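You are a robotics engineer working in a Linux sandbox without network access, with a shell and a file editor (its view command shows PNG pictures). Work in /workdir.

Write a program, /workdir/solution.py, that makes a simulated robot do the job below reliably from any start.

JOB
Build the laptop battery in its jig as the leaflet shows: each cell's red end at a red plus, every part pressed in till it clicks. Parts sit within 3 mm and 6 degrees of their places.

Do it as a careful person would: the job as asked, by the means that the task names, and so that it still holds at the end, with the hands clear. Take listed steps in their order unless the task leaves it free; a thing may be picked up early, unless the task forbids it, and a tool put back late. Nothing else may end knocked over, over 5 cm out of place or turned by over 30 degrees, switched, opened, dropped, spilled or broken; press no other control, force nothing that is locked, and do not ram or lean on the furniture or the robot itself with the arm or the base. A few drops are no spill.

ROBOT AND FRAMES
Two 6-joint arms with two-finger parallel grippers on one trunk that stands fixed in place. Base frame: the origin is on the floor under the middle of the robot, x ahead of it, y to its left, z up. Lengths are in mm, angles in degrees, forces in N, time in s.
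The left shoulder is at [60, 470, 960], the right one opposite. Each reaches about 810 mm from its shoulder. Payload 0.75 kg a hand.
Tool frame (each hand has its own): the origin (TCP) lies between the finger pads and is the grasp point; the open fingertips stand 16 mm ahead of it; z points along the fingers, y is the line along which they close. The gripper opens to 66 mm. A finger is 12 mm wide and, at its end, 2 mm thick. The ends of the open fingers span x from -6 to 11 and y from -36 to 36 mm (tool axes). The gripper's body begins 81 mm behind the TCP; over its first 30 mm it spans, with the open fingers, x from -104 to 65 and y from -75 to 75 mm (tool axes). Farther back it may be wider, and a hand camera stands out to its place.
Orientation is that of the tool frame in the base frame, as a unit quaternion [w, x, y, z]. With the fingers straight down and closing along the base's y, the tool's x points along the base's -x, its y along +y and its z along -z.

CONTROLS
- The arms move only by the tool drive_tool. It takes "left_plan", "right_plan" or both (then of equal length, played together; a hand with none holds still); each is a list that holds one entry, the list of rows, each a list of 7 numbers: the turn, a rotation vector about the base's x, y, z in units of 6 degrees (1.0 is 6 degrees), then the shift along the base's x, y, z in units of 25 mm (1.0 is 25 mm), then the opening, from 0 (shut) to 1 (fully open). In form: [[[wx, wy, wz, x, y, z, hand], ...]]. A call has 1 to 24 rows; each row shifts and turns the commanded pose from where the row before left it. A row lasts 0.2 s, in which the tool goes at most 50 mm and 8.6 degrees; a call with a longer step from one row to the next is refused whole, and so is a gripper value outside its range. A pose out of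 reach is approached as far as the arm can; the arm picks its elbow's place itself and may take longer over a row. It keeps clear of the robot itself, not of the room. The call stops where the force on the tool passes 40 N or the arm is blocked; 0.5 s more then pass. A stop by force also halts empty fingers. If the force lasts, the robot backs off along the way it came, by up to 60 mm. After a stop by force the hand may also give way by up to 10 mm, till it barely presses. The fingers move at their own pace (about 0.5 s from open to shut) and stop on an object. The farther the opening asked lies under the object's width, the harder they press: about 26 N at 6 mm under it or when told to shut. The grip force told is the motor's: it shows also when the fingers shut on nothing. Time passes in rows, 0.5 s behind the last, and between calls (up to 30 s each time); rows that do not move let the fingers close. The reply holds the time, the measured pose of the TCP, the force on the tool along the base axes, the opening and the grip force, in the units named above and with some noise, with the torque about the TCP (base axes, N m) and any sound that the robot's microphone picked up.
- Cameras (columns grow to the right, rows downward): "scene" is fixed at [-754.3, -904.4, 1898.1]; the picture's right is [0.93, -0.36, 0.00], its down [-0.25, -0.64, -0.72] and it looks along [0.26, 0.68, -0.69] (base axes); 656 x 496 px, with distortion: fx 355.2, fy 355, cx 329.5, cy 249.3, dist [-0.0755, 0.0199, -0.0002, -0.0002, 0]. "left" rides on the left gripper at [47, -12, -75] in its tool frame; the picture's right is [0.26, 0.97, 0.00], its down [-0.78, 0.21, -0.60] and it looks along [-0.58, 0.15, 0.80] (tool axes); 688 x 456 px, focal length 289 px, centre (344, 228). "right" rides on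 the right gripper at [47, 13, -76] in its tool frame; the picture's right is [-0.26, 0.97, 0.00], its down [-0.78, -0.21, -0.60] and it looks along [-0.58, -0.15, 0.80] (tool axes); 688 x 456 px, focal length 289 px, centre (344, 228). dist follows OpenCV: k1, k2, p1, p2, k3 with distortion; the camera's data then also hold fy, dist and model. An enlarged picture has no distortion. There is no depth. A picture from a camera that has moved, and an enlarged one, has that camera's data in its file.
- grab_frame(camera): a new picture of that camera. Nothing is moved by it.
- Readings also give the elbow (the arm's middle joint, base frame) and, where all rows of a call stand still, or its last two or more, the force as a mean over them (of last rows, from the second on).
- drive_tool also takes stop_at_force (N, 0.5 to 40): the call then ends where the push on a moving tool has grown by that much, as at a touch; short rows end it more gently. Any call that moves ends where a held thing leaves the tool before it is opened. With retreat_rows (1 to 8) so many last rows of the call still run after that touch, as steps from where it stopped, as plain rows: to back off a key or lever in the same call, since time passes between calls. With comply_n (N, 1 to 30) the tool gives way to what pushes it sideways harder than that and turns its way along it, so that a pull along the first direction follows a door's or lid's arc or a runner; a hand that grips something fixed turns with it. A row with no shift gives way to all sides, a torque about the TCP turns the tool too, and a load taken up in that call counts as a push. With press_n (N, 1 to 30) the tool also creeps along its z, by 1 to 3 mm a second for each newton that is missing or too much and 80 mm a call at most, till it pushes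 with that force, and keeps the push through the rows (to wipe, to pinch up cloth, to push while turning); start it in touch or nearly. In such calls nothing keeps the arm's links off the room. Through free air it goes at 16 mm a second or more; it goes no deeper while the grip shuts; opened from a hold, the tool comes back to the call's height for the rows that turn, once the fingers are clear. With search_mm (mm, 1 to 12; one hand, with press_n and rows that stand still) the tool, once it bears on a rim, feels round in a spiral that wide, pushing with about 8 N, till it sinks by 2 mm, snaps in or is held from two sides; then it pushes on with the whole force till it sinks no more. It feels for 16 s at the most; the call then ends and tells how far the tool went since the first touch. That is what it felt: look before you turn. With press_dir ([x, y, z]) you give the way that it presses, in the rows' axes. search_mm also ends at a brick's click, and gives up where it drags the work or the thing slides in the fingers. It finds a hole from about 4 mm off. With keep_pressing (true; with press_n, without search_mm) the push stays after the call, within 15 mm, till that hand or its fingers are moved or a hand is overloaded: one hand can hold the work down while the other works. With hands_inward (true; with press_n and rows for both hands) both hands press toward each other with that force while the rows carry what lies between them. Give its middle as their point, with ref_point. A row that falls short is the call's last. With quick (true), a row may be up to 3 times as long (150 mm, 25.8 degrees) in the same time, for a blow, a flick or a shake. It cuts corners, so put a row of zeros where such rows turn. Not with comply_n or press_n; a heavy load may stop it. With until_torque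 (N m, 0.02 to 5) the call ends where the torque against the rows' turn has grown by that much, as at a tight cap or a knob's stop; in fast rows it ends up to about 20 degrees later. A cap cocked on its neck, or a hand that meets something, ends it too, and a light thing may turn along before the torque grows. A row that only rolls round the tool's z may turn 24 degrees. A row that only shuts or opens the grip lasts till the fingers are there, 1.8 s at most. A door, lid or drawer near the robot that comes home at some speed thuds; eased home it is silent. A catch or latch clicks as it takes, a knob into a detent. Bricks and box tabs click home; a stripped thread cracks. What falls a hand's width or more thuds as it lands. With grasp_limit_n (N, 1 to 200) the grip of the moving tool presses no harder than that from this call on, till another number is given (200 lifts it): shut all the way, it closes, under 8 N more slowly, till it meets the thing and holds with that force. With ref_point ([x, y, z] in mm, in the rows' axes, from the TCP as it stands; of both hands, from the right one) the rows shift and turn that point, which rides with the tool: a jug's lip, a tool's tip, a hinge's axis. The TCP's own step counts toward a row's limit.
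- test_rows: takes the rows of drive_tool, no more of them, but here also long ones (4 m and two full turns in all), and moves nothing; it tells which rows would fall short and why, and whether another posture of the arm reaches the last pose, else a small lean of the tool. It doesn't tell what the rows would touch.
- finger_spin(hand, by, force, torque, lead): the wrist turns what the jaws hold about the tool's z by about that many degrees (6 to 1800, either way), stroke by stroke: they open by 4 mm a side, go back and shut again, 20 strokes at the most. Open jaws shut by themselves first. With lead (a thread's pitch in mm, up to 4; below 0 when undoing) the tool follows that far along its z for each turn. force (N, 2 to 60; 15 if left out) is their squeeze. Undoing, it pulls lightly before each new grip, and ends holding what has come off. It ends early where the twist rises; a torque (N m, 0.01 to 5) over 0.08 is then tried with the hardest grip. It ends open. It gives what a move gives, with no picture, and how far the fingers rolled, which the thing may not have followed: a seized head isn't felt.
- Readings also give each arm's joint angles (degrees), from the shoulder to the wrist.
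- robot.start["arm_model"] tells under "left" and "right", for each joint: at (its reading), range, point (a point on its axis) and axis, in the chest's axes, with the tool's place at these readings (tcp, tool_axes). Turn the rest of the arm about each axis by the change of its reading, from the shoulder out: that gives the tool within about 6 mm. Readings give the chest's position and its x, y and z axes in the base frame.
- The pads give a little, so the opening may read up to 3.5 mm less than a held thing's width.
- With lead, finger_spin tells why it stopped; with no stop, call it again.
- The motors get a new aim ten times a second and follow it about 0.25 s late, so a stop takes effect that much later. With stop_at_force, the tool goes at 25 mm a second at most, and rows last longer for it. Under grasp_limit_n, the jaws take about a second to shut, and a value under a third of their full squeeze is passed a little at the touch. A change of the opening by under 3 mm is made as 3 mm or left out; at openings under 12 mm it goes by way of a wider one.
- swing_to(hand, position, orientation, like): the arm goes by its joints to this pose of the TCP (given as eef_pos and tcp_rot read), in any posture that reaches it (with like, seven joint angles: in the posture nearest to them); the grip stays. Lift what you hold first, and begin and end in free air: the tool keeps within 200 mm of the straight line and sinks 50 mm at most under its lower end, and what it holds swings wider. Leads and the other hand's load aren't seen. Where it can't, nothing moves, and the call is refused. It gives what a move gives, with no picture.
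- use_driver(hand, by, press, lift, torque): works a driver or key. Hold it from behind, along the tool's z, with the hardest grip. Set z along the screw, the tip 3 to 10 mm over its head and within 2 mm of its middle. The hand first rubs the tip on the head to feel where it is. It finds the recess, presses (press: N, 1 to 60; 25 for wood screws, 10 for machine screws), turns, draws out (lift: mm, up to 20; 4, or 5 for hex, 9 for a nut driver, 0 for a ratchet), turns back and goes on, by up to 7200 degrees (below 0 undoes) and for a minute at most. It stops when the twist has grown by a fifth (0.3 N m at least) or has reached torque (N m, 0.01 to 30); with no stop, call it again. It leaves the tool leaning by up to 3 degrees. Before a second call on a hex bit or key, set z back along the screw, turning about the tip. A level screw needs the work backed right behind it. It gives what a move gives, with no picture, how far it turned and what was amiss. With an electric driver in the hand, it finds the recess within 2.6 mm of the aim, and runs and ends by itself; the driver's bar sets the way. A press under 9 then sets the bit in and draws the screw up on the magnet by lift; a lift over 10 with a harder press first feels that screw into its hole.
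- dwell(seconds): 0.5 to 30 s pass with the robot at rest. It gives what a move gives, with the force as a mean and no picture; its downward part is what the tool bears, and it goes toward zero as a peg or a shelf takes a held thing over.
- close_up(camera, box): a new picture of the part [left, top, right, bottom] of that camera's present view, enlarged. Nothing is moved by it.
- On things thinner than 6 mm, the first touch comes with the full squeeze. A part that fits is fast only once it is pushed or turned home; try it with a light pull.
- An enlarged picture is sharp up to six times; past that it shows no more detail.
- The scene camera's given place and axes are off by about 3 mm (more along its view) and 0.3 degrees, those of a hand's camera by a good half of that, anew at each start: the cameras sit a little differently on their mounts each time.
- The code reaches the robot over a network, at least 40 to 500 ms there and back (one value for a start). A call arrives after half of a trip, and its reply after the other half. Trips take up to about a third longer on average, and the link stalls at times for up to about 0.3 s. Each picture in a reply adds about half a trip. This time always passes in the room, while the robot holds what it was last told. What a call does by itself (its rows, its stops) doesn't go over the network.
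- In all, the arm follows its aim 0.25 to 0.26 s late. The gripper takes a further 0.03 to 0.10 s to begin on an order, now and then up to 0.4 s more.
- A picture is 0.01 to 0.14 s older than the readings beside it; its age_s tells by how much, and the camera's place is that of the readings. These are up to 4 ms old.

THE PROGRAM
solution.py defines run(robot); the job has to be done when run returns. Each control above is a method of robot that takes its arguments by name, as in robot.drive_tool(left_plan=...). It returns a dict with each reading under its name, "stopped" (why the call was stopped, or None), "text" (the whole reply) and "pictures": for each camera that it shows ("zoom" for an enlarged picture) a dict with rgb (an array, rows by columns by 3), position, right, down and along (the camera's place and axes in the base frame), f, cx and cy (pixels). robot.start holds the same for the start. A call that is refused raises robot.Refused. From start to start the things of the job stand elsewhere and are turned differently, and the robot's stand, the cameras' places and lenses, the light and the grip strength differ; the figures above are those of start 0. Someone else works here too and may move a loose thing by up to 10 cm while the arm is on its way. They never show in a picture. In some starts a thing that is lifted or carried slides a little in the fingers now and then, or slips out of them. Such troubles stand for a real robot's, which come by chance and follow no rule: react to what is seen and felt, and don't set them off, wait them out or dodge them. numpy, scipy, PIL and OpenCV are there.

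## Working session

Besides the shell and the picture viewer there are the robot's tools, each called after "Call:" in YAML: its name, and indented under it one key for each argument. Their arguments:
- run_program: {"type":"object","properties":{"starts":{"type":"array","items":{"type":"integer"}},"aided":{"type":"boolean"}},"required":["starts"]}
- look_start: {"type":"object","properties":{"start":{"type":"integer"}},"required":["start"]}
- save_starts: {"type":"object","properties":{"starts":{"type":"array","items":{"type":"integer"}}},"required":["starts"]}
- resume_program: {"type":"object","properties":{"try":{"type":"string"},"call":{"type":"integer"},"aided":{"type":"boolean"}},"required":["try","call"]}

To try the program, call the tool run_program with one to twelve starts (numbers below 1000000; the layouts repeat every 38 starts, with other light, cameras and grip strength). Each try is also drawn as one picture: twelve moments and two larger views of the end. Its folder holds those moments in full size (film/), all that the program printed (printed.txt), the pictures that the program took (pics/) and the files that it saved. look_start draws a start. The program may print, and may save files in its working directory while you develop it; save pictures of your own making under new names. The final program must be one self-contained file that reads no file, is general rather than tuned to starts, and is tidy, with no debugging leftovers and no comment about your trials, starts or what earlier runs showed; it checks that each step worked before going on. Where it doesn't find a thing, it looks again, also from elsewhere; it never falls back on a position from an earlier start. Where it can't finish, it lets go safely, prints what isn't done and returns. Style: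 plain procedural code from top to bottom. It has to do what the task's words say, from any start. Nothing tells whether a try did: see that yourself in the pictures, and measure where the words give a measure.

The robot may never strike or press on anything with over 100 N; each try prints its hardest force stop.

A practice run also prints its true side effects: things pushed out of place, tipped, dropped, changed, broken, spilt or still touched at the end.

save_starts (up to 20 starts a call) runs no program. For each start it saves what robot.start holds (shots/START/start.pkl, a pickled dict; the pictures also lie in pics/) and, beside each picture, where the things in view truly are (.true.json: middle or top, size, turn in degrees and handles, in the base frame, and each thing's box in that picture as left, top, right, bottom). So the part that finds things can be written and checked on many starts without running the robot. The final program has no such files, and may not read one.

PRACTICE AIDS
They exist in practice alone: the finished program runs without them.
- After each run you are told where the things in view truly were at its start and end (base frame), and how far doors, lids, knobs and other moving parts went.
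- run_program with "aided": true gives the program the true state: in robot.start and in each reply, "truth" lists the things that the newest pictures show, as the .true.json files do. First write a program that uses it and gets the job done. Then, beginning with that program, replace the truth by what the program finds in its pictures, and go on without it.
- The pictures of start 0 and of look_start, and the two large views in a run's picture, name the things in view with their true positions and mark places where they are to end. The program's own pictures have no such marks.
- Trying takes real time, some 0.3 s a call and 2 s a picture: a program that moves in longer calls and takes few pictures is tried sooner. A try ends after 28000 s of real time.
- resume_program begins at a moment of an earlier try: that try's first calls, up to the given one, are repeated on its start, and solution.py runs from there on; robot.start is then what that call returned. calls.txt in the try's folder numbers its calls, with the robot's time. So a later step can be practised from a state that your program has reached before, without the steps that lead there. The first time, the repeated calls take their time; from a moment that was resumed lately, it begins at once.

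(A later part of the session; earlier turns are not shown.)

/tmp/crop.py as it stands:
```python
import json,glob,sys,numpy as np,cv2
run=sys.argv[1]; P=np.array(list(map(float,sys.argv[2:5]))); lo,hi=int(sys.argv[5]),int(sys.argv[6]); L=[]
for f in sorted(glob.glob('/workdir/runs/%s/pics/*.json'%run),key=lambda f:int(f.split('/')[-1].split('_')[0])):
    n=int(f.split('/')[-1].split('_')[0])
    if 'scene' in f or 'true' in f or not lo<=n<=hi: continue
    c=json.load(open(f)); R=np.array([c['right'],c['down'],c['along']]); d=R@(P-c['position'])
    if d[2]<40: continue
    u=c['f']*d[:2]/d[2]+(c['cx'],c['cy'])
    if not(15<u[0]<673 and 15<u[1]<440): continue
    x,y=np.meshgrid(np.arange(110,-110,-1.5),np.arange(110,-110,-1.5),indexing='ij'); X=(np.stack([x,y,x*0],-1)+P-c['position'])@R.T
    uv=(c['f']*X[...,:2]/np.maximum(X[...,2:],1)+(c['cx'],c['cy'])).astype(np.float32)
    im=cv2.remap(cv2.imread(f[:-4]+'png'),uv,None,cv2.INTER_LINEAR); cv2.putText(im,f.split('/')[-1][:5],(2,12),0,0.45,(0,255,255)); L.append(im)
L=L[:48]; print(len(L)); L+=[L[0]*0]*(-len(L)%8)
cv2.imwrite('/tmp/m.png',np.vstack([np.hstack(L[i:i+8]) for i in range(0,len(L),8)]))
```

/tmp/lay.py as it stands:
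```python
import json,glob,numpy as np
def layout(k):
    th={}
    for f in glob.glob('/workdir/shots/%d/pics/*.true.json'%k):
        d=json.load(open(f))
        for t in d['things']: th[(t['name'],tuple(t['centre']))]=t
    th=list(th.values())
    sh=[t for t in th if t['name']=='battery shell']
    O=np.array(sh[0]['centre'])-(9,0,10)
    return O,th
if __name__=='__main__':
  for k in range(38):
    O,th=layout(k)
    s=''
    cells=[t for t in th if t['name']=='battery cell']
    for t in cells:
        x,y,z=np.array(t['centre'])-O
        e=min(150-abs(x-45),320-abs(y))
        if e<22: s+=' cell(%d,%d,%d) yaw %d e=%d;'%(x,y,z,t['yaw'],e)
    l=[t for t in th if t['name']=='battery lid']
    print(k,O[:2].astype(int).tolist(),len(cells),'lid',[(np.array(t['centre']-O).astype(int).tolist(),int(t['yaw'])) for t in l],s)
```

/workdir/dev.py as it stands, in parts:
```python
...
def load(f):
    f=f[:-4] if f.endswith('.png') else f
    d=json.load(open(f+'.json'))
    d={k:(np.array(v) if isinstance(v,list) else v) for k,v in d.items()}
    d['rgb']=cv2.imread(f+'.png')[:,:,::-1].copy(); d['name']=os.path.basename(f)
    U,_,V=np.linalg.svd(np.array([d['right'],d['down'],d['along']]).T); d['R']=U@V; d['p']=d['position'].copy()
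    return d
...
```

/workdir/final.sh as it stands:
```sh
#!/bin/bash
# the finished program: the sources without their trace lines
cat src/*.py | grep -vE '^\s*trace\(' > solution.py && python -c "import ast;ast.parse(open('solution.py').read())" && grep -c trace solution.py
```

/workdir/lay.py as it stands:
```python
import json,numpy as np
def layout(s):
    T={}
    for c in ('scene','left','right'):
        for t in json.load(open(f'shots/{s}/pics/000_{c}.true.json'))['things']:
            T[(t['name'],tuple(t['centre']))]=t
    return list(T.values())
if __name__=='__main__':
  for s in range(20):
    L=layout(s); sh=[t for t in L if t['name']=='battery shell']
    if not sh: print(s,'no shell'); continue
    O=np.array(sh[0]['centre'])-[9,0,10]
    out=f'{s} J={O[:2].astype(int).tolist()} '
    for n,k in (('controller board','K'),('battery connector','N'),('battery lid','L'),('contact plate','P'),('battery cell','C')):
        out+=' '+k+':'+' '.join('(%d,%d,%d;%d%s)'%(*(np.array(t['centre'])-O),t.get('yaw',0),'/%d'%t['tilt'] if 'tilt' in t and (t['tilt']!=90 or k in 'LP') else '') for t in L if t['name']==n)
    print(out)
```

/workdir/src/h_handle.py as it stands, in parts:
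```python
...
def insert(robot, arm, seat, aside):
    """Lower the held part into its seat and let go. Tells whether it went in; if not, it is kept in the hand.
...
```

View /tmp/m.png

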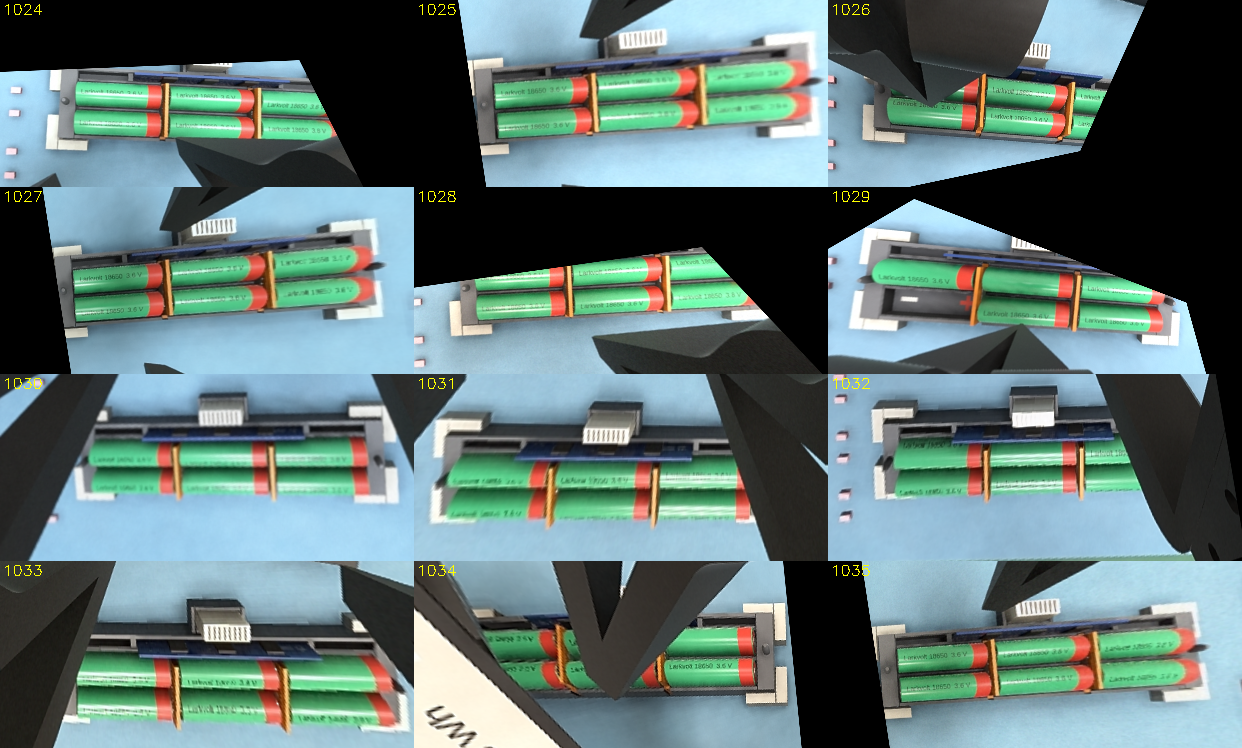

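Call:
run_program:
  starts: [1036,1037,1038,1039,1040,1041,1042,1043,1044,1045,1046,1047]

```text
start 1036: the program ran to its end; ended at 1980 s after 957 calls; force stops 0; side effects: none; picture: runs/070_start1036/film.png
truly, at the start (base frame, mm): controller board middle [307.0, -472.0, 747.0], turned 70.0 degrees; battery connector middle [327.0, -64.0, 753.0], turned -171.0 degrees; contact plate middle [378.0, -303.0, 757.0], turned -90.0 degrees; contact plate middle [378.0, -353.0, 757.0], turned -90.0 degrees; battery cell middle [368.0, 142.0, 757.0], turned -90.0 degrees; battery cell middle [418.0, 142.0, 757.0], turned 90.0 degrees; battery cell middle [468.0, 142.0, 757.0], turned -90.0 degrees; battery cell middle [327.0, 54.0, 757.0], turned -40.0 degrees; battery cell middle [418.0, 52.0, 757.0], turned -90.0 degrees; battery cell middle [529.0, -21.0, 757.0], turned -65.0 degrees; battery lid middle [620.0, -184.0, 754.0], turned 126.0 degrees; battery shell middle [427.0, -128.0, 758.0], turned -90.0 degrees; battery parts board middle [463.0, -128.0, 748.0], turned -90.0 degrees
truly, at the end (base frame, mm): controller board middle [440.0, -127.0, 760.0], turned -90.0 degrees; contact plate middle [414.0, -92.0, 760.0], turned -90.0 degrees; battery cell middle [403.0, -127.0, 760.0], turned -90.0 degrees; battery cell middle [403.0, -56.0, 760.0], turned -90.0 degrees; battery cell middle [425.0, -56.0, 760.0], turned -90.0 degrees; battery lid middle [418.0, -127.0, 767.0], turned -90.0 degrees; battery shell middle [427.0, -127.0, 758.0], turned -90.0 degrees
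The battery is built.

start 1037: the program ran to its end; ended at 1361 s after 709 calls; force stops 0; side effects: none; picture: runs/070_start1037/film.png
truly, at the start (base frame, mm): controller board middle [551.0, -184.0, 750.0], turned -124.0 degrees; battery connector middle [316.0, -195.0, 753.0], turned 36.0 degrees; contact plate middle [378.0, -153.0, 757.0], turned -90.0 degrees; contact plate middle [378.0, -203.0, 757.0], turned -90.0 degrees; battery cell middle [364.0, 389.0, 749.0], turned 152.0 degrees; battery cell middle [418.0, 292.0, 757.0], turned 90.0 degrees; battery cell middle [495.0, 377.0, 749.0], turned 9.0 degrees; battery cell middle [368.0, 202.0, 757.0], turned 90.0 degrees; battery cell middle [418.0, 202.0, 757.0], turned -90.0 degrees; battery cell middle [468.0, 202.0, 757.0], turned -90.0 degrees; battery lid middle [537.0, 107.0, 755.0], turned 98.0 degrees; battery shell middle [427.0, 22.0, 758.0], turned -90.0 degrees; battery parts board middle [463.0, 22.0, 748.0], turned -90.0 degrees
truly, at the end (base frame, mm): battery connector middle [455.0, 22.0, 760.0], turned -90.0 degrees; battery lid middle [418.0, 22.0, 767.0], turned -90.0 degrees; yellow plug middle [613.0, -677.0, 745.0], turned -90.0 degrees
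The battery is built.

start 1038: the program ran to its end; ended at 1649 s after 746 calls; force stops 0; side effects: none; picture: runs/070_start1038/film.png
truly, at the start (base frame, mm): controller board middle [321.0, -336.0, 750.0], turned 85.0 degrees; battery connector middle [366.0, -144.0, 753.0], turned 83.0 degrees; contact plate middle [378.0, -203.0, 757.0], turned -90.0 degrees; contact plate middle [378.0, -253.0, 757.0], turned -90.0 degrees; battery cell middle [300.0, 380.0, 749.0], turned -170.0 degrees; battery cell middle [418.0, 242.0, 757.0], turned 90.0 degrees; battery cell middle [476.0, 308.0, 754.0], turned 140.0 degrees; battery cell middle [368.0, 152.0, 757.0], turned 90.0 degrees; battery cell middle [418.0, 152.0, 757.0], turned -90.0 degrees; battery cell middle [468.0, 152.0, 757.0], turned -90.0 degrees; battery lid middle [587.0, -215.0, 755.0], turned 39.0 degrees; battery shell middle [427.0, -28.0, 758.0], turned -90.0 degrees; battery parts board middle [463.0, -28.0, 748.0], turned -90.0 degrees
truly, at the end (base frame, mm): controller board middle [441.0, -28.0, 760.0], turned -90.0 degrees; battery connector middle [455.0, -28.0, 760.0], turned -91.0 degrees; contact plate middle [414.0, -63.0, 760.0], turned -90.0 degrees; contact plate middle [414.0, 8.0, 760.0], turned 90.0 degrees; battery cell middle [403.0, 43.0, 760.0], turned -90.0 degrees; battery cell middle [403.0, -99.0, 760.0], turned -90.0 degrees; battery cell middle [403.0, -28.0, 760.0], turned -90.0 degrees; battery cell middle [425.0, 43.0, 760.0], turned -90.0 degrees; battery cell middle [425.0, -99.0, 760.0], turned -90.0 degrees; battery cell middle [425.0, -28.0, 760.0], turned -90.0 degrees; battery lid middle [418.0, -28.0, 767.0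], turned -90.0 degrees; yellow plug middle [612.0, -727.0, 745.0], turned -90.0 degrees
The battery is built.

start 1039: the program ran to its end; ended at 1666 s after 845 calls; force stops 0; side effects: pack cell2 on the floor; picture: runs/070_start1039/film.png
truly, at the start (base frame, mm): controller board middle [336.0, -171.0, 750.0], turned 89.0 degrees; battery connector middle [553.0, -225.0, 753.0], turned 120.0 degrees; contact plate middle [378.0, -203.0, 757.0], turned -90.0 degrees; contact plate middle [378.0, -253.0, 757.0], turned -90.0 degrees; battery cell middle [374.0, 299.0, 756.0], turned 76.0 degrees; battery cell middle [418.0, 242.0, 757.0], turned 90.0 degrees; battery cell middle [452.0, 330.0, 749.0], turned -35.0 degrees; battery cell middle [345.0, 148.0, 757.0], turned 165.0 degrees; battery cell middle [418.0, 152.0, 757.0], turned -90.0 degrees; battery cell middle [468.0, 152.0, 757.0], turned -90.0 degrees; battery lid middle [591.0, 144.0, 755.0], turned 133.0 degrees; battery shell middle [427.0, -28.0, 758.0], turned -90.0 degrees; battery parts board middle [463.0, -28.0, 748.0], turned -90.0 degrees
truly, at the end (base frame, mm): controller board middle [440.0, -28.0, 760.0], turned -90.0 degrees; battery connector middle [455.0, -28.0, 760.0], turned -90.0 degrees; contact plate middle [414.0, -63.0, 760.0], turned -91.0 degrees; contact plate middle [414.0, 8.0, 760.0], turned 90.0 degrees; battery cell middle [403.0, -28.0, 760.0], turned -90.0 degrees; battery cell middle [403.0, -99.0, 760.0], turned -90.0 degrees; battery cell middle [425.0, 43.0, 760.0], turned -90.0 degrees; battery cell middle [425.0, -99.0, 760.0], turned -90.0 degrees; battery cell middle [425.0, -28.0, 760.0], turned -89.0 degrees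; battery lid middle [591.0, 144.0, 755.0], turned 133.0 degrees
Not done: cell, lid

start 1040: the program ran to its end; ended at 1428 s after 746 calls; force stops 0; side effects: none; picture: runs/070_start1040/film.png
truly, at the start (base frame, mm): controller board middle [368.0, -314.0, 746.0], turned -13.0 degrees; battery connector middle [302.0, 7.0, 753.0], turned 13.0 degrees; contact plate middle [328.0, -153.0, 757.0], turned -90.0 degrees; contact plate middle [328.0, -203.0, 757.0], turned -90.0 degrees; battery cell middle [334.0, 388.0, 749.0], turned 149.0 degrees; battery cell middle [368.0, 292.0, 757.0], turned 90.0 degrees; battery cell middle [418.0, 292.0, 757.0], turned -90.0 degrees; battery cell middle [318.0, 202.0, 757.0], turned 90.0 degrees; battery cell middle [368.0, 202.0, 757.0], turned -90.0 degrees; battery cell middle [430.0, 195.0, 757.0], turned 14.0 degrees; battery lid middle [497.0, -143.0, 755.0], turned -91.0 degrees; battery shell middle [377.0, 22.0, 758.0], turned -90.0 degrees; battery parts board middle [413.0, 22.0, 748.0], turned -90.0 degrees
truly, at the end (base frame, mm): battery connector middle [406.0, 22.0, 760.0], turned 90.0 degrees; battery lid middle [369.0, 22.0, 767.0], turned -90.0 degrees; yellow plug middle [562.0, -677.0, 745.0], turned -90.0 degrees
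The battery is built.

start 1041: the program ran to its end; ended at 1432 s after 721 calls; force stops 0; side effects: none; picture: runs/070_start1041/film.png
truly, at the start (base frame, mm): controller board middle [540.0, -314.0, 750.0], turned 4.0 degrees; battery connector middle [308.0, -285.0, 752.0], turned -63.0 degrees; contact plate middle [378.0, -203.0, 757.0], turned -90.0 degrees; contact plate middle [378.0, -253.0, 757.0], turned -90.0 degrees; battery cell middle [335.0, 289.0, 757.0], turned 71.0 degrees; battery cell middle [376.0, 333.0, 749.0], turned 57.0 degrees; battery cell middle [487.0, 311.0, 754.0], turned 50.0 degrees; battery cell middle [368.0, 152.0, 757.0], turned 90.0 degrees; battery cell middle [418.0, 152.0, 757.0], turned -90.0 degrees; battery cell middle [511.0, 154.0, 757.0], turned -108.0 degrees; battery lid middle [529.0, -131.0, 755.0], turned 91.0 degrees; battery shell middle [427.0, -28.0, 758.0], turned -90.0 degrees; battery parts board middle [463.0, -28.0, 748.0], turned -90.0 degrees; battery leaflet middle [780.0, 5.0, 873.0], turned -100.0 degrees
truly, at the end (base frame, mm): controller board middle [440.0, -28.0, 760.0], turned -90.0 degrees; battery connector middle [455.0, -28.0, 760.0], turned -90.0 degrees; contact plate middle [414.0, -64.0, 760.0], turned -90.0 degrees; contact plate middle [414.0, 7.0, 760.0], turned 90.0 degrees; battery cell middle [403.0, -99.0, 760.0], turned -90.0 degrees; battery cell middle [402.0, 43.0, 760.0], turned -90.0 degrees; battery cell middle [403.0, -28.0, 760.0], turned -90.0 degrees; battery cell middle [425.0, -28.0, 760.0], turned -90.0 degrees; battery cell middle [425.0, -99.0, 760.0], turned -90.0 degrees; battery cell middle [424.0, 43.0, 760.0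], turned -90.0 degrees; battery lid middle [418.0, -28.0, 767.0], turned -90.0 degrees; yellow plug middle [613.0, -727.0, 745.0], turned -90.0 degrees
The battery is built.

start 1042: the program ran to its end; ended at 1448 s after 779 calls; force stops 0; side effects: none; picture: runs/070_start1042/film.png
truly, at the start (base frame, mm): controller board middle [289.0, 57.0, 750.0], turned 74.0 degrees; battery connector middle [463.0, -202.0, 753.0], turned -26.0 degrees; contact plate middle [328.0, -103.0, 757.0], turned -90.0 degrees; contact plate middle [328.0, -153.0, 757.0], turned -90.0 degrees; battery cell middle [268.0, 440.0, 749.0], turned 101.0 degrees; battery cell middle [368.0, 342.0, 757.0], turned 90.0 degrees; battery cell middle [380.0, 435.0, 749.0], turned -85.0 degrees; battery cell middle [318.0, 252.0, 757.0], turned 90.0 degrees; battery cell middle [368.0, 252.0, 757.0], turned -90.0 degrees; battery cell middle [448.0, 238.0, 757.0], turned 141.0 degrees; battery lid middle [567.0, 193.0, 754.0], turned 110.0 degrees; battery shell middle [377.0, 72.0, 758.0], turned -90.0 degrees; battery parts board middle [413.0, 72.0, 748.0], turned -90.0 degrees; battery leaflet middle [753.0, 130.0, 873.0], turned -93.0 degrees
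truly, at the end (base frame, mm): battery connector middle [405.0, 72.0, 760.0], turned -90.0 degrees; battery lid middle [368.0, 72.0, 767.0], turned -90.0 degrees; yellow plug middle [562.0, -627.0, 745.0], turned -90.0 degrees
The battery is built.

start 1043: the program ran to its end; ended at 1582 s after 769 calls; force stops 0; side effects: none; picture: runs/070_start1043/film.png
truly, at the start (base frame, mm): controller board middle [557.0, -202.0, 750.0], turned -81.0 degrees; battery connector middle [332.0, -75.0, 753.0], turned 170.0 degrees; contact plate middle [378.0, -153.0, 757.0], turned -90.0 degrees; contact plate middle [378.0, -203.0, 757.0], turned -90.0 degrees; battery cell middle [318.0, 284.0, 757.0], turned 10.0 degrees; battery cell middle [418.0, 292.0, 757.0], turned 90.0 degrees; battery cell middle [477.0, 345.0, 757.0], turned 110.0 degrees; battery cell middle [328.0, 166.0, 757.0], turned -122.0 degrees; battery cell middle [418.0, 202.0, 757.0], turned -90.0 degrees; battery cell middle [468.0, 202.0, 757.0], turned -90.0 degrees; battery lid middle [576.0, 147.0, 755.0], turned 96.0 degrees; battery shell middle [427.0, 22.0, 758.0], turned -90.0 degrees; battery parts board middle [463.0, 22.0, 748.0], turned -90.0 degrees
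truly, at the end (base frame, mm): battery connector middle [456.0, 22.0, 760.0], turned -90.0 degrees; battery lid middle [419.0, 22.0, 767.0], turned -90.0 degrees; yellow plug middle [613.0, -677.0, 745.0], turned -90.0 degrees
The battery is built.

start 1044: the program ran to its end; ended at 1846 s after 829 calls; force stops 0; side effects: none; picture: runs/070_start1044/film.png
truly, at the start (base frame, mm): controller board middle [589.0, -260.0, 750.0], turned -31.0 degrees; battery connector middle [380.0, -267.0, 753.0], turned -98.0 degrees; contact plate middle [428.0, -153.0, 757.0], turned -90.0 degrees; contact plate middle [428.0, -203.0, 757.0], turned -90.0 degrees; battery cell middle [396.0, 283.0, 757.0], turned -145.0 degrees; battery cell middle [468.0, 292.0, 757.0], turned 90.0 degrees; battery cell middle [522.0, 387.0, 749.0], turned 106.0 degrees; battery cell middle [371.0, 188.0, 757.0], turned 50.0 degrees; battery cell middle [468.0, 202.0, 757.0], turned -90.0 degrees; battery cell middle [518.0, 202.0, 757.0], turned -90.0 degrees; battery lid middle [640.0, 183.0, 755.0], turned 66.0 degrees; battery shell middle [477.0, 22.0, 758.0], turned -90.0 degrees; battery parts board middle [513.0, 22.0, 748.0], turned -90.0 degrees
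truly, at the end (base frame, mm): battery connector middle [506.0, 22.0, 760.0], turned -90.0 degrees; battery lid middle [469.0, 22.0, 767.0], turned -90.0 degrees
The battery is built.

start 1045: the program ran to its end; ended at 1600 s after 766 calls; force stops 0; side effects: none; picture: runs/070_start1045/film.png
truly, at the start (base frame, mm): controller board middle [533.0, -224.0, 750.0], turned -100.0 degrees; battery connector middle [295.0, -162.0, 745.0], turned -116.0 degrees; contact plate middle [378.0, -203.0, 757.0], turned -90.0 degrees; contact plate middle [378.0, -253.0, 757.0], turned -90.0 degrees; battery cell middle [340.0, 321.0, 753.0], turned 110.0 degrees; battery cell middle [418.0, 242.0, 757.0], turned 90.0 degrees; battery cell middle [450.0, 335.0, 749.0], turned 99.0 degrees; battery cell middle [321.0, 193.0, 757.0], turned -91.0 degrees; battery cell middle [418.0, 152.0, 757.0], turned -90.0 degrees; battery cell middle [468.0, 152.0, 757.0], turned -90.0 degrees; battery lid middle [590.0, 105.0, 755.0], turned -122.0 degrees; battery shell middle [427.0, -28.0, 758.0], turned -90.0 degrees; battery parts board middle [463.0, -28.0, 748.0], turned -90.0 degrees
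truly, at the end (base frame, mm): battery connector middle [456.0, -28.0, 760.0], turned -90.0 degrees; battery lid middle [419.0, -28.0, 767.0], turned -90.0 degrees
The battery is built.

start 1046: the program ran to its end; ended at 1442 s after 724 calls; force stops 0; side effects: none; picture: runs/070_start1046/film.png
truly, at the start (base frame, mm): controller board middle [328.0, -277.0, 750.0], turned -1.0 degrees; battery connector middle [285.0, -94.0, 753.0], turned -101.0 degrees; contact plate middle [328.0, -253.0, 757.0], turned -90.0 degrees; contact plate middle [328.0, -303.0, 757.0], turned -90.0 degrees; battery cell middle [302.0, 204.0, 757.0], turned 2.0 degrees; battery cell middle [368.0, 192.0, 757.0], turned 90.0 degrees; battery cell middle [439.0, 190.0, 757.0], turned 0.0 degrees; battery cell middle [294.0, 43.0, 757.0], turned -69.0 degrees; battery cell middle [382.0, 107.0, 757.0], turned 56.0 degrees; battery cell middle [447.0, 43.0, 757.0], turned 90.0 degrees; battery lid middle [540.0, -163.0, 755.0], turned 134.0 degrees; battery shell middle [377.0, -78.0, 758.0], turned -90.0 degrees; battery parts board middle [413.0, -78.0, 748.0], turned -90.0 degrees; battery leaflet middle [756.0, -67.0, 873.0], turned -89.0 degrees
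truly, at the end (base frame, mm): controller board middle [391.0, -78.0, 760.0], turned -90.0 degrees; contact plate middle [364.0, -43.0, 760.0], turned -91.0 degrees; battery cell middle [353.0, -7.0, 760.0], turned -90.0 degrees; battery cell middle [353.0, -78.0, 760.0], turned -90.0 degrees; battery cell middle [375.0, -78.0, 760.0], turned -90.0 degrees; battery cell middle [375.0, -7.0, 760.0], turned -90.0 degrees; battery lid middle [369.0, -78.0, 767.0], turned -90.0 degrees; yellow plug middle [562.0, -777.0, 745.0], turned -90.0 degrees
The battery is built.

start 1047: the program ran to its end; ended at 1574 s after 773 calls; force stops 0; side effects: none; picture: runs/070_start1047/film.png
truly, at the start (base frame, mm): controller board middle [290.0, -384.0, 746.0], turned 53.0 degrees; battery connector middle [284.0, 15.0, 753.0], turned -91.0 degrees; contact plate middle [328.0, -203.0, 757.0], turned -90.0 degrees; contact plate middle [328.0, -253.0, 757.0], turned -90.0 degrees; battery cell middle [282.0, 330.0, 749.0], turned 23.0 degrees; battery cell middle [368.0, 242.0, 757.0], turned 90.0 degrees; battery cell middle [431.0, 252.0, 757.0], turned -135.0 degrees; battery cell middle [276.0, 209.0, 757.0], turned -105.0 degrees; battery cell middle [350.0, 160.0, 757.0], turned -8.0 degrees; battery cell middle [473.0, 147.0, 757.0], turned 166.0 degrees; battery lid middle [506.0, -149.0, 755.0], turned -91.0 degrees; battery shell middle [377.0, -28.0, 758.0], turned -90.0 degrees; battery parts board middle [413.0, -28.0, 748.0], turned -90.0 degrees; battery leaflet middle [709.0, -31.0, 873.0], turned -83.0 degrees
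truly, at the end (base frame, mm): controller board middle [391.0, -27.0, 760.0], turned -90.0 degrees; battery connector middle [405.0, -27.0, 760.0], turned -89.0 degrees; contact plate middle [364.0, -63.0, 760.0], turned -90.0 degrees; contact plate middle [364.0, 8.0, 760.0], turned -90.0 degrees; battery cell middle [353.0, 44.0, 760.0], turned -90.0 degrees; battery cell middle [353.0, -98.0, 760.0], turned -90.0 degrees; battery cell middle [353.0, -27.0, 760.0], turned -90.0 degrees; battery cell middle [375.0, 44.0, 760.0], turned -90.0 degrees; battery cell middle [375.0, -98.0, 760.0], turned -90.0 degrees; battery cell middle [375.0, -27.0, 760.0], turned -90.0 degrees; battery lid middle [368.0, -27.0, 767.0], turned -90.0 degrees
The battery is built.
```

```bash
cd /workdir && cat > /tmp/pl.py <<'EOF'
import json,glob,sys,numpy as np
sys.path.insert(0,'/tmp')
from lay import layout
run=sys.argv[1]; O,_=layout(int(run.split('start')[-1])%38)
calls=[l.split() for l in open('/workdir/runs/%s/calls.txt'%run) if 'grab' in l]
fs=[f for f in sorted(glob.glob('/workdir/runs/%s/pics/*.json'%run),key=lambda f:int(f.split('/')[-1].split('_')[0])) if not f.split('/')[-1].startswith('000')]
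if __name__=='__main__':
  for cl,f in zip(calls,fs):
    if int(sys.argv[2])<=int(cl[0])<=int(sys.argv[3]):
        c=json.load(open(f)); print(cl[0],f.split('/')[-1][:5],(np.array(c['position'])-O).astype(int).tolist(),end='; ')
EOF
python /tmp/pl.py 070_start1039 480 760; python /tmp/crop.py 070_start1039 430 330 749 420 900
```

```text
486 541_l [23, 31, 107]; 491 546_l [13, 40, 160]; 494 549_l [-33, 62, 135]; 510 565_l [-27, 68, 162]; 512 567_l [17, 235, 157]; 514 569_l [40, 318, 159]; 518 574_l [-13, 265, 136]; 526 582_l [-12, 273, 133]; 529 585_l [-20, -52, 148]; 546 602_l [-20, -62, 118]; 554 611_r [-22, -99, 166]; 557 614_r [31, -90, 135]; 572 629_r [10, -83, 168]; 577 635_l [-52, 292, 156]; 579 637_l [6, 350, 154]; 582 640_l [-44, 280, 130]; 593 651_l [-43, 235, 135]; 596 654_l [-21, 79, 111]; 604 663_l [-22, 74, 92]; 612 671_r [-23, -46, 163]; 615 674_r [36, -32, 131]; 632 691_r [13, -3, 168]; 639 699_l [8, 390, 146]; 641 701_l [80, 346, 143]; 645 705_l [-11, 378, 129]; 653 713_l [-8, 302, 128]; 656 716_l [1, 273, 197]; 658 718_l [88, 285, 182]; 660 720_l [87, 303, 279]; 662 722_l [69, 242, 270]; 664 724_l [73, 194, 273]; 666 726_l [4, 238, 257]; 668 729_l [8, 137, 271]; 670 731_l [7, 81, 274]; 675 736_r [-11, -146, 249]; 677 738_r [-15, -3, 200]; 679 740_r [34, -36, 262]; 681 742_r [128, -54, 260]; 683 744_r [85, -124, 278]; 685 746_r [113, -184, 277]; 687 748_r [33, -209, 270]; 689 750_r [33, -247, 271]; 691 752_r [61, -348, 275]; 693 754_r [178, -293, 265]; 695 756_r [208, -356, 273]; 697 758_r [204, -388, 252]; 699 760_r [153, -407, 275]; 701 763_r [214, -476, 277]; 703 765_r [240, -531, 266]; 705 767_r [271, -422, 260]; 707 769_r [110, -473, 265]; 712 774_l [238, 439, 259]; 714 776_l [262, 548, 263]; 717 779_l [70, 280, 197]; 719 781_l [8, 252, 195]; 721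 783_l [6, 225, 199]; 723 785_l [-60, 193, 191]; 725 787_l [9, 169, 203]; 727 789_l [-56, 139, 198]; 729 791_l [-133, 114, 194]; 731 793_l [-144, 129, 192]; 733 795_l [-146, 210, 191]; 735 797_l [-26, 109, 195]; 737 800_l [-145, 278, 196]; 739 802_l [-147, 364, 187]; 742 805_l [-164, 115, 193]; 747 810_r [-103, -85, 182]; 749 812_r [-51, -85, 189]; 751 814_r [3, -84, 187]; 753 816_r [-74, -2, 190]; 755 818_r [16, -25, 187]; 757 820_r [73, -19, 188]; 48
```

View /tmp/m.png

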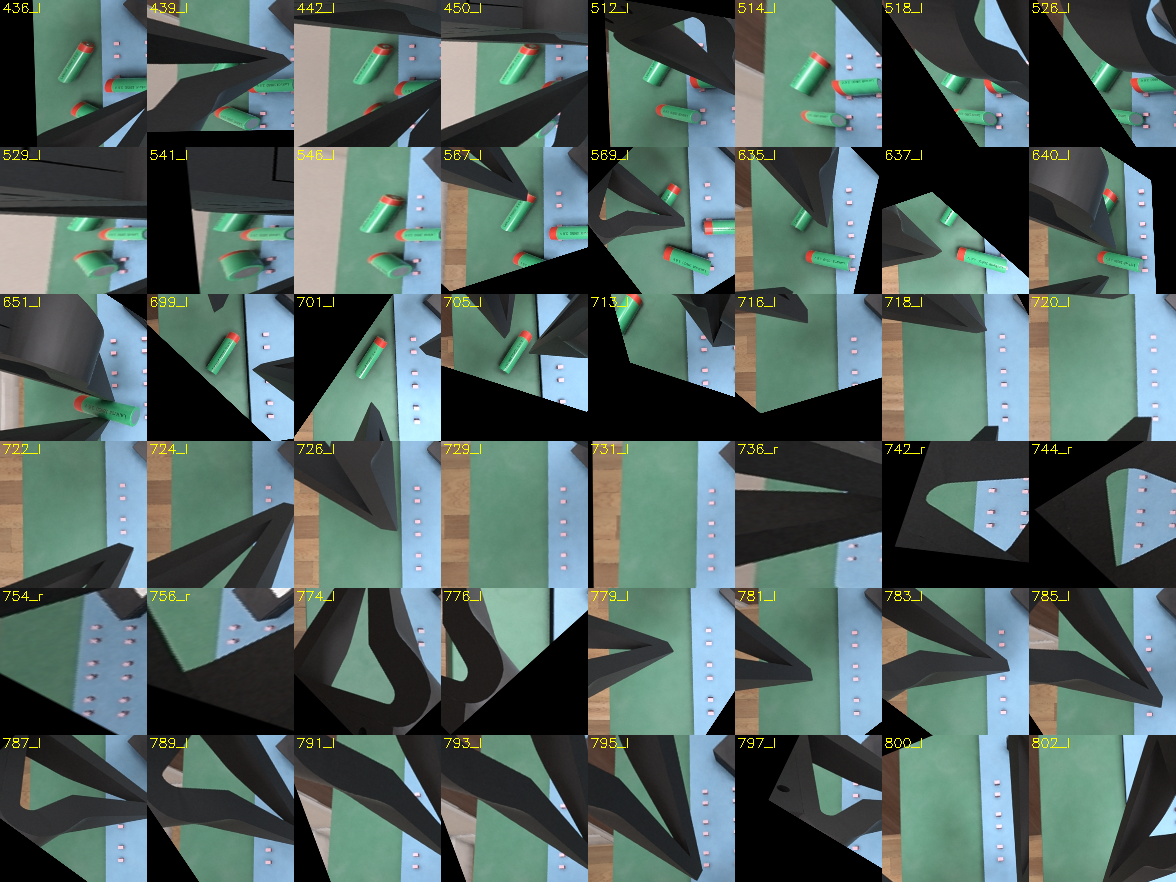

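```bash
cd /workdir && sed -n 644,656p runs/070_start1039/calls.txt | tr '\n' ';'; python -c "
import cv2,numpy as np
cv2.imwrite('/tmp/m.png',np.hstack([cv2.imread('/workdir/runs/070_start1039/pics/%s_left.png'%n) for n in(705,713)]))"
cat > solution.py <<'EOF'
def run(robot):
    r=robot.start
    print(r['text'][:700])
    for i in range(8):
        print(r.get('time_s'),r.get('left_eef_pos'),r.get('left_width'),[(t['centre'],t['yaw'],t.get('tilt')) for t in r.get('truth',[]) if t['name']=='battery cell' and t['centre'][1]>100])
        r=robot.grab_frame(camera='left')
EOF
```

```text
644 1256.1 s drive_tool;645 1256.2 s grab_frame;646 1257.9 s drive_tool;647 1258.7 s swing_to;648 1259.5 s swing_to;649 1260.6 s dwell;650 1261.4 s swing_to;651 1262.9 s drive_tool;652 1265.7 s drive_tool;653 1265.7 s grab_frame;654 1267.7 s drive_tool;655 1270.5 s drive_tool;656 1270.5 s grab_frame;
```

View /tmp/m.png

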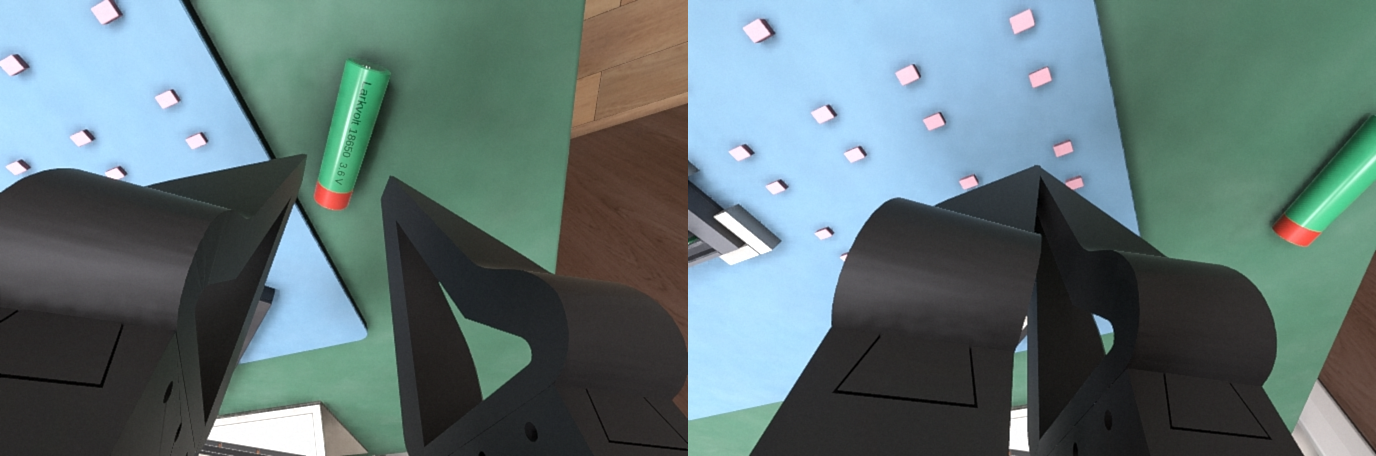

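Call:
resume_program:
  try: "070_start1039"
  call: 652
  aided: true

```text
start 1039: the program ran to its end; ended at 1268 s after 8 calls; force stops 0; side effects: pack cell2 is still touched; picture: runs/071_start1039/film.png
truly, at the start (base frame, mm): controller board middle [336.0, -171.0, 750.0], turned 89.0 degrees; battery connector middle [553.0, -225.0, 753.0], turned 120.0 degrees; contact plate middle [378.0, -203.0, 757.0], turned -90.0 degrees; contact plate middle [378.0, -253.0, 757.0], turned -90.0 degrees; battery cell middle [374.0, 299.0, 756.0], turned 76.0 degrees; battery cell middle [418.0, 242.0, 757.0], turned 90.0 degrees; battery cell middle [452.0, 330.0, 749.0], turned -35.0 degrees; battery cell middle [345.0, 148.0, 757.0], turned 165.0 degrees; battery cell middle [418.0, 152.0, 757.0], turned -90.0 degrees; battery cell middle [468.0, 152.0, 757.0], turned -90.0 degrees; battery lid middle [591.0, 144.0, 755.0], turned 133.0 degrees; battery shell middle [427.0, -28.0, 758.0], turned -90.0 degrees; battery parts board middle [463.0, -28.0, 748.0], turned -90.0 degrees
truly, at the end (base frame, mm): controller board middle [440.0, -28.0, 760.0], turned -90.0 degrees; battery connector middle [455.0, -28.0, 761.0], turned -90.0 degrees; contact plate middle [414.0, -64.0, 760.0], turned -91.0 degrees; contact plate middle [414.0, 7.0, 760.0], turned 90.0 degrees; battery cell middle [403.0, -28.0, 760.0], turned -90.0 degrees; battery cell middle [403.0, -99.0, 760.0], turned -90.0 degrees; battery cell middle [452.0, 254.0, 782.0], turned -35.0 degrees; battery cell middle [425.0, 43.0, 760.0], turned -90.0 degrees; battery cell middle [425.0, -99.0, 760.0], turned -90.0 degrees; battery cell middle [425.0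, -28.0, 760.0], turned -90.0 degrees; battery lid middle [590.0, 143.0, 755.0], turned 132.0 degrees; battery shell middle [427.0, -28.0, 758.0], turned -90.0 degrees; battery parts board middle [463.0, -28.0, 748.0], turned -90.0 degrees; battery leaflet middle [817.0, -14.0, 873.0], turned -91.0 degrees
time_s: 1267.3
left_eef_pos: [453.6, 254.4, 800.5]
left_tcp_rot: [-0.006, 0.283, 0.959, -0.025]
left_contact_force: [-7.7, 5.2, 1.0]
left_mean force: [-7.74, 4.83, 1.43]
left_moment: [-0.11, -0.09, -0.04]
left_width: 17.0
left_grip_force: 32.9
left_joint angles: [27.4, 32.2, 0.0, 95.1, 3.8, 52.8, -7.9]
left_elbow: [247.0, 372.9, 1182.0]
right_eef_pos: [320.3, -493.0, 981.4]
right_tcp_rot: [0.004, -0.681, 0.732, -0.001]
right_contact_force: [7.5, 0.0, 0.9]
right_mean force: [6.92, -0.04, 1.14]
right_moment: [0.05, -0.09, 0.06]
right_width: 66.0
right_grip_force: 0.1
right_joint angles: [-5.2, -16.5, 0.0, 122.7, 0.3, 73.5, -91.1]
right_elbow: [32.1, -467.0, 1264.9]
left joints allow a turn abo
1267.3 [453.6, 254.4, 800.5] 17.0 [([452.0, 254.0, 782.0], -35.0, 0)]
None None None [([452.0, 254.0, 782.0], -35.0, 0)]
None None None [([452.0, 254.0, 782.0], -35.0, 0)]
None None None [([452.0, 254.0, 782.0], -35.0, 0)]
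None None None [([452.0, 254.0, 782.0], -35.0, 0)]
None None None [([452.0, 254.0, 782.0], -35.0, 0)]
None None None [([452.0, 254.0, 782.0], -35.0, 0)]
None None None [([452.0, 254.0, 782.0], -35.0, 0)]
```

```bash
cd /workdir && ./final.sh; for f in runs/0[3-6]*/trace.txt; do grep -nE "^[0-9]+ +!! .*stopped" $f | grep -v "passed its limit" | while IFS= read -r l; do n=${l%%:*}; p=$(head -$n $f | grep -E "^[0-9]+ PLAN" | tail -1 | awk '{print $3,$4,$5,$6,$7}' | cut -c1-36); q=$(tail -n +$n $f | grep -E "^[0-9]+ +seen" | head -1 | sed -E 's/.*paint [^[]*\[//' | awk '{print $4,$5,$6}'); echo "$(echo $f | cut -d/ -f2) | $p | $(echo $l | sed -E 's/.*stopped in (row [0-9]+).*(left|right) (\[[^]]*\]).*/\1 \3/' | cut -c1-60) | then $q"; done; done | head -50; grep -hE "^[0-9]+ +!! .*stopped" runs/0[3-6]*/trace.txt | grep -v "passed its limit" | head -1 | cut -c1-250
```

```text
1
030_start1 | cell [ 18.08 356.9 32.12] | row 5 [ 32.48 334.57 48.67] | then 5.79 427.44 1.
030_start2 | cell [-50.49 179.86 36.73] 2.2 | row 7 [-36.17 133.6 56.17] | then -36.46 142.94 8.14]
030_start2 | cell [131.14 180.46 36. ] | row 9 [ 87.17 124.01 72.33] | then 101.23 137.62 6.25]
030_start8 | lid [-88.44 -48.82 77.48] 4.3 | row 7 [-38.09 27.37 37.13] | then 105.02 -113.2 5.02]
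031_start17 | controller [ 137.13 -223.1 32.52] | row 5 [ 133.79 -197.5 59.53] | then 111.02 -215.99 2.9
031_start17 | cell [ 0.02 180.63 8.17] | row 6 [ -0.36 192.17 36.27] | then 0.27 185.21 6.46]
037_start76 | cell [-102.36 191.49 8.6 ] | row 5 [-103.36 190.86 38.03] | then -80. 131.85 8.92]
037_start76 | cell [ 2.68 420.49 29.85] | row 9 [ 34.4 359.82 53.64] | then 28.61 363.89 1.47]
037_start76 | cell [ 28.98 364.36 29.53] | row 3 [ 41.47 345.53 51.91] | then 45.64 361.35 -0.25]
037_start82 | controller [ 143.77 -223.76 31.86] | row 4 [ 154.69 -194.6 78.41] | then 139.6 -244.75 1.96]
037_start82 | cell [ 90.96 175.45 8.15] | row 6 [ 88.35 188.85 37.37] | then 85.79 179.24 8.01]
040_start122 | cell [-97.54 173.53 8.58] 1.4 | row 5 [-72.94 172.42 34.35] | then -85.61 173.05 7.17]
040_start128 | cell [-50.31 179.5 8.56] 1.4 | row 5 [-50.33 178.92 38.82] | then -49.92 179.2 7.41]
040_start129 | cell [ 68.6 338.89 5.39] | row 7 [ 69.3 338.95 34.01] | then 5.27 389.84 -0.08]
040_start130 | controller [-78.7 -16.31 31.2 ] | row 23 [ -23.8 -164.41 67.99] | then -82.28 -142.43 3.26]
040_start130 | cell [ 79.42 165.59 35.4 | row 5 [ 38. -32.18 75.45] | then 20.15 -105.52 10.21]
040_start130 | cell [-47.87 178.05 39.16] 1.2 | row 3 [ 7.57 70.43 25.13] | then 6.21 71.41 11.89]
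040_start131 | cell [ 0.09 268.33 37.13] | row 5 [ 16.15 232.03 78.37] | then 19.58 232.46 6.5
042_start21 | cell [ -0.16 269.36 8.23] | row 7 [ 1.11 250.8 37.21] | then 0.38 265.04 8.03]
042_start21 | cell [ 0.96 266.16 38.42] | row 4 [ 12.35 220.31 78.15] | then 0.14 240.5 8.15]
042_start24 | cell [-157.6 130.85 0.84] 1.4 | row 6 [-156.59 130.99 30.01] | then -65.66 4.59 9.
044_start60 | cell [-39.72 367.48 1.04] 1.4 | row 7 [-40.89 320.48 23.67] | then -36.21 346.87 0.92]
046_start33 | cell [ 48.25 180.78 34.78] | row 9 [ 53.07 120.43 69.2 ] | then 99.31 152.27 8.08]
049_start48 | cell [ 50.08 270.69 8.31] | row 6 [ 49.51 283.08 36.8 ] | then 50.38 271.47 6.81]
558   !! [] stopped in row 5 (left hand): the held thing left the tool; the commanded pose is now the measured one left [ 32.48 334.57  48.67] [ 0.1 -0.6  0.6]
```

```bash
cd /workdir && cmp solution.py final_069.py && echo same
```

```text
same
```

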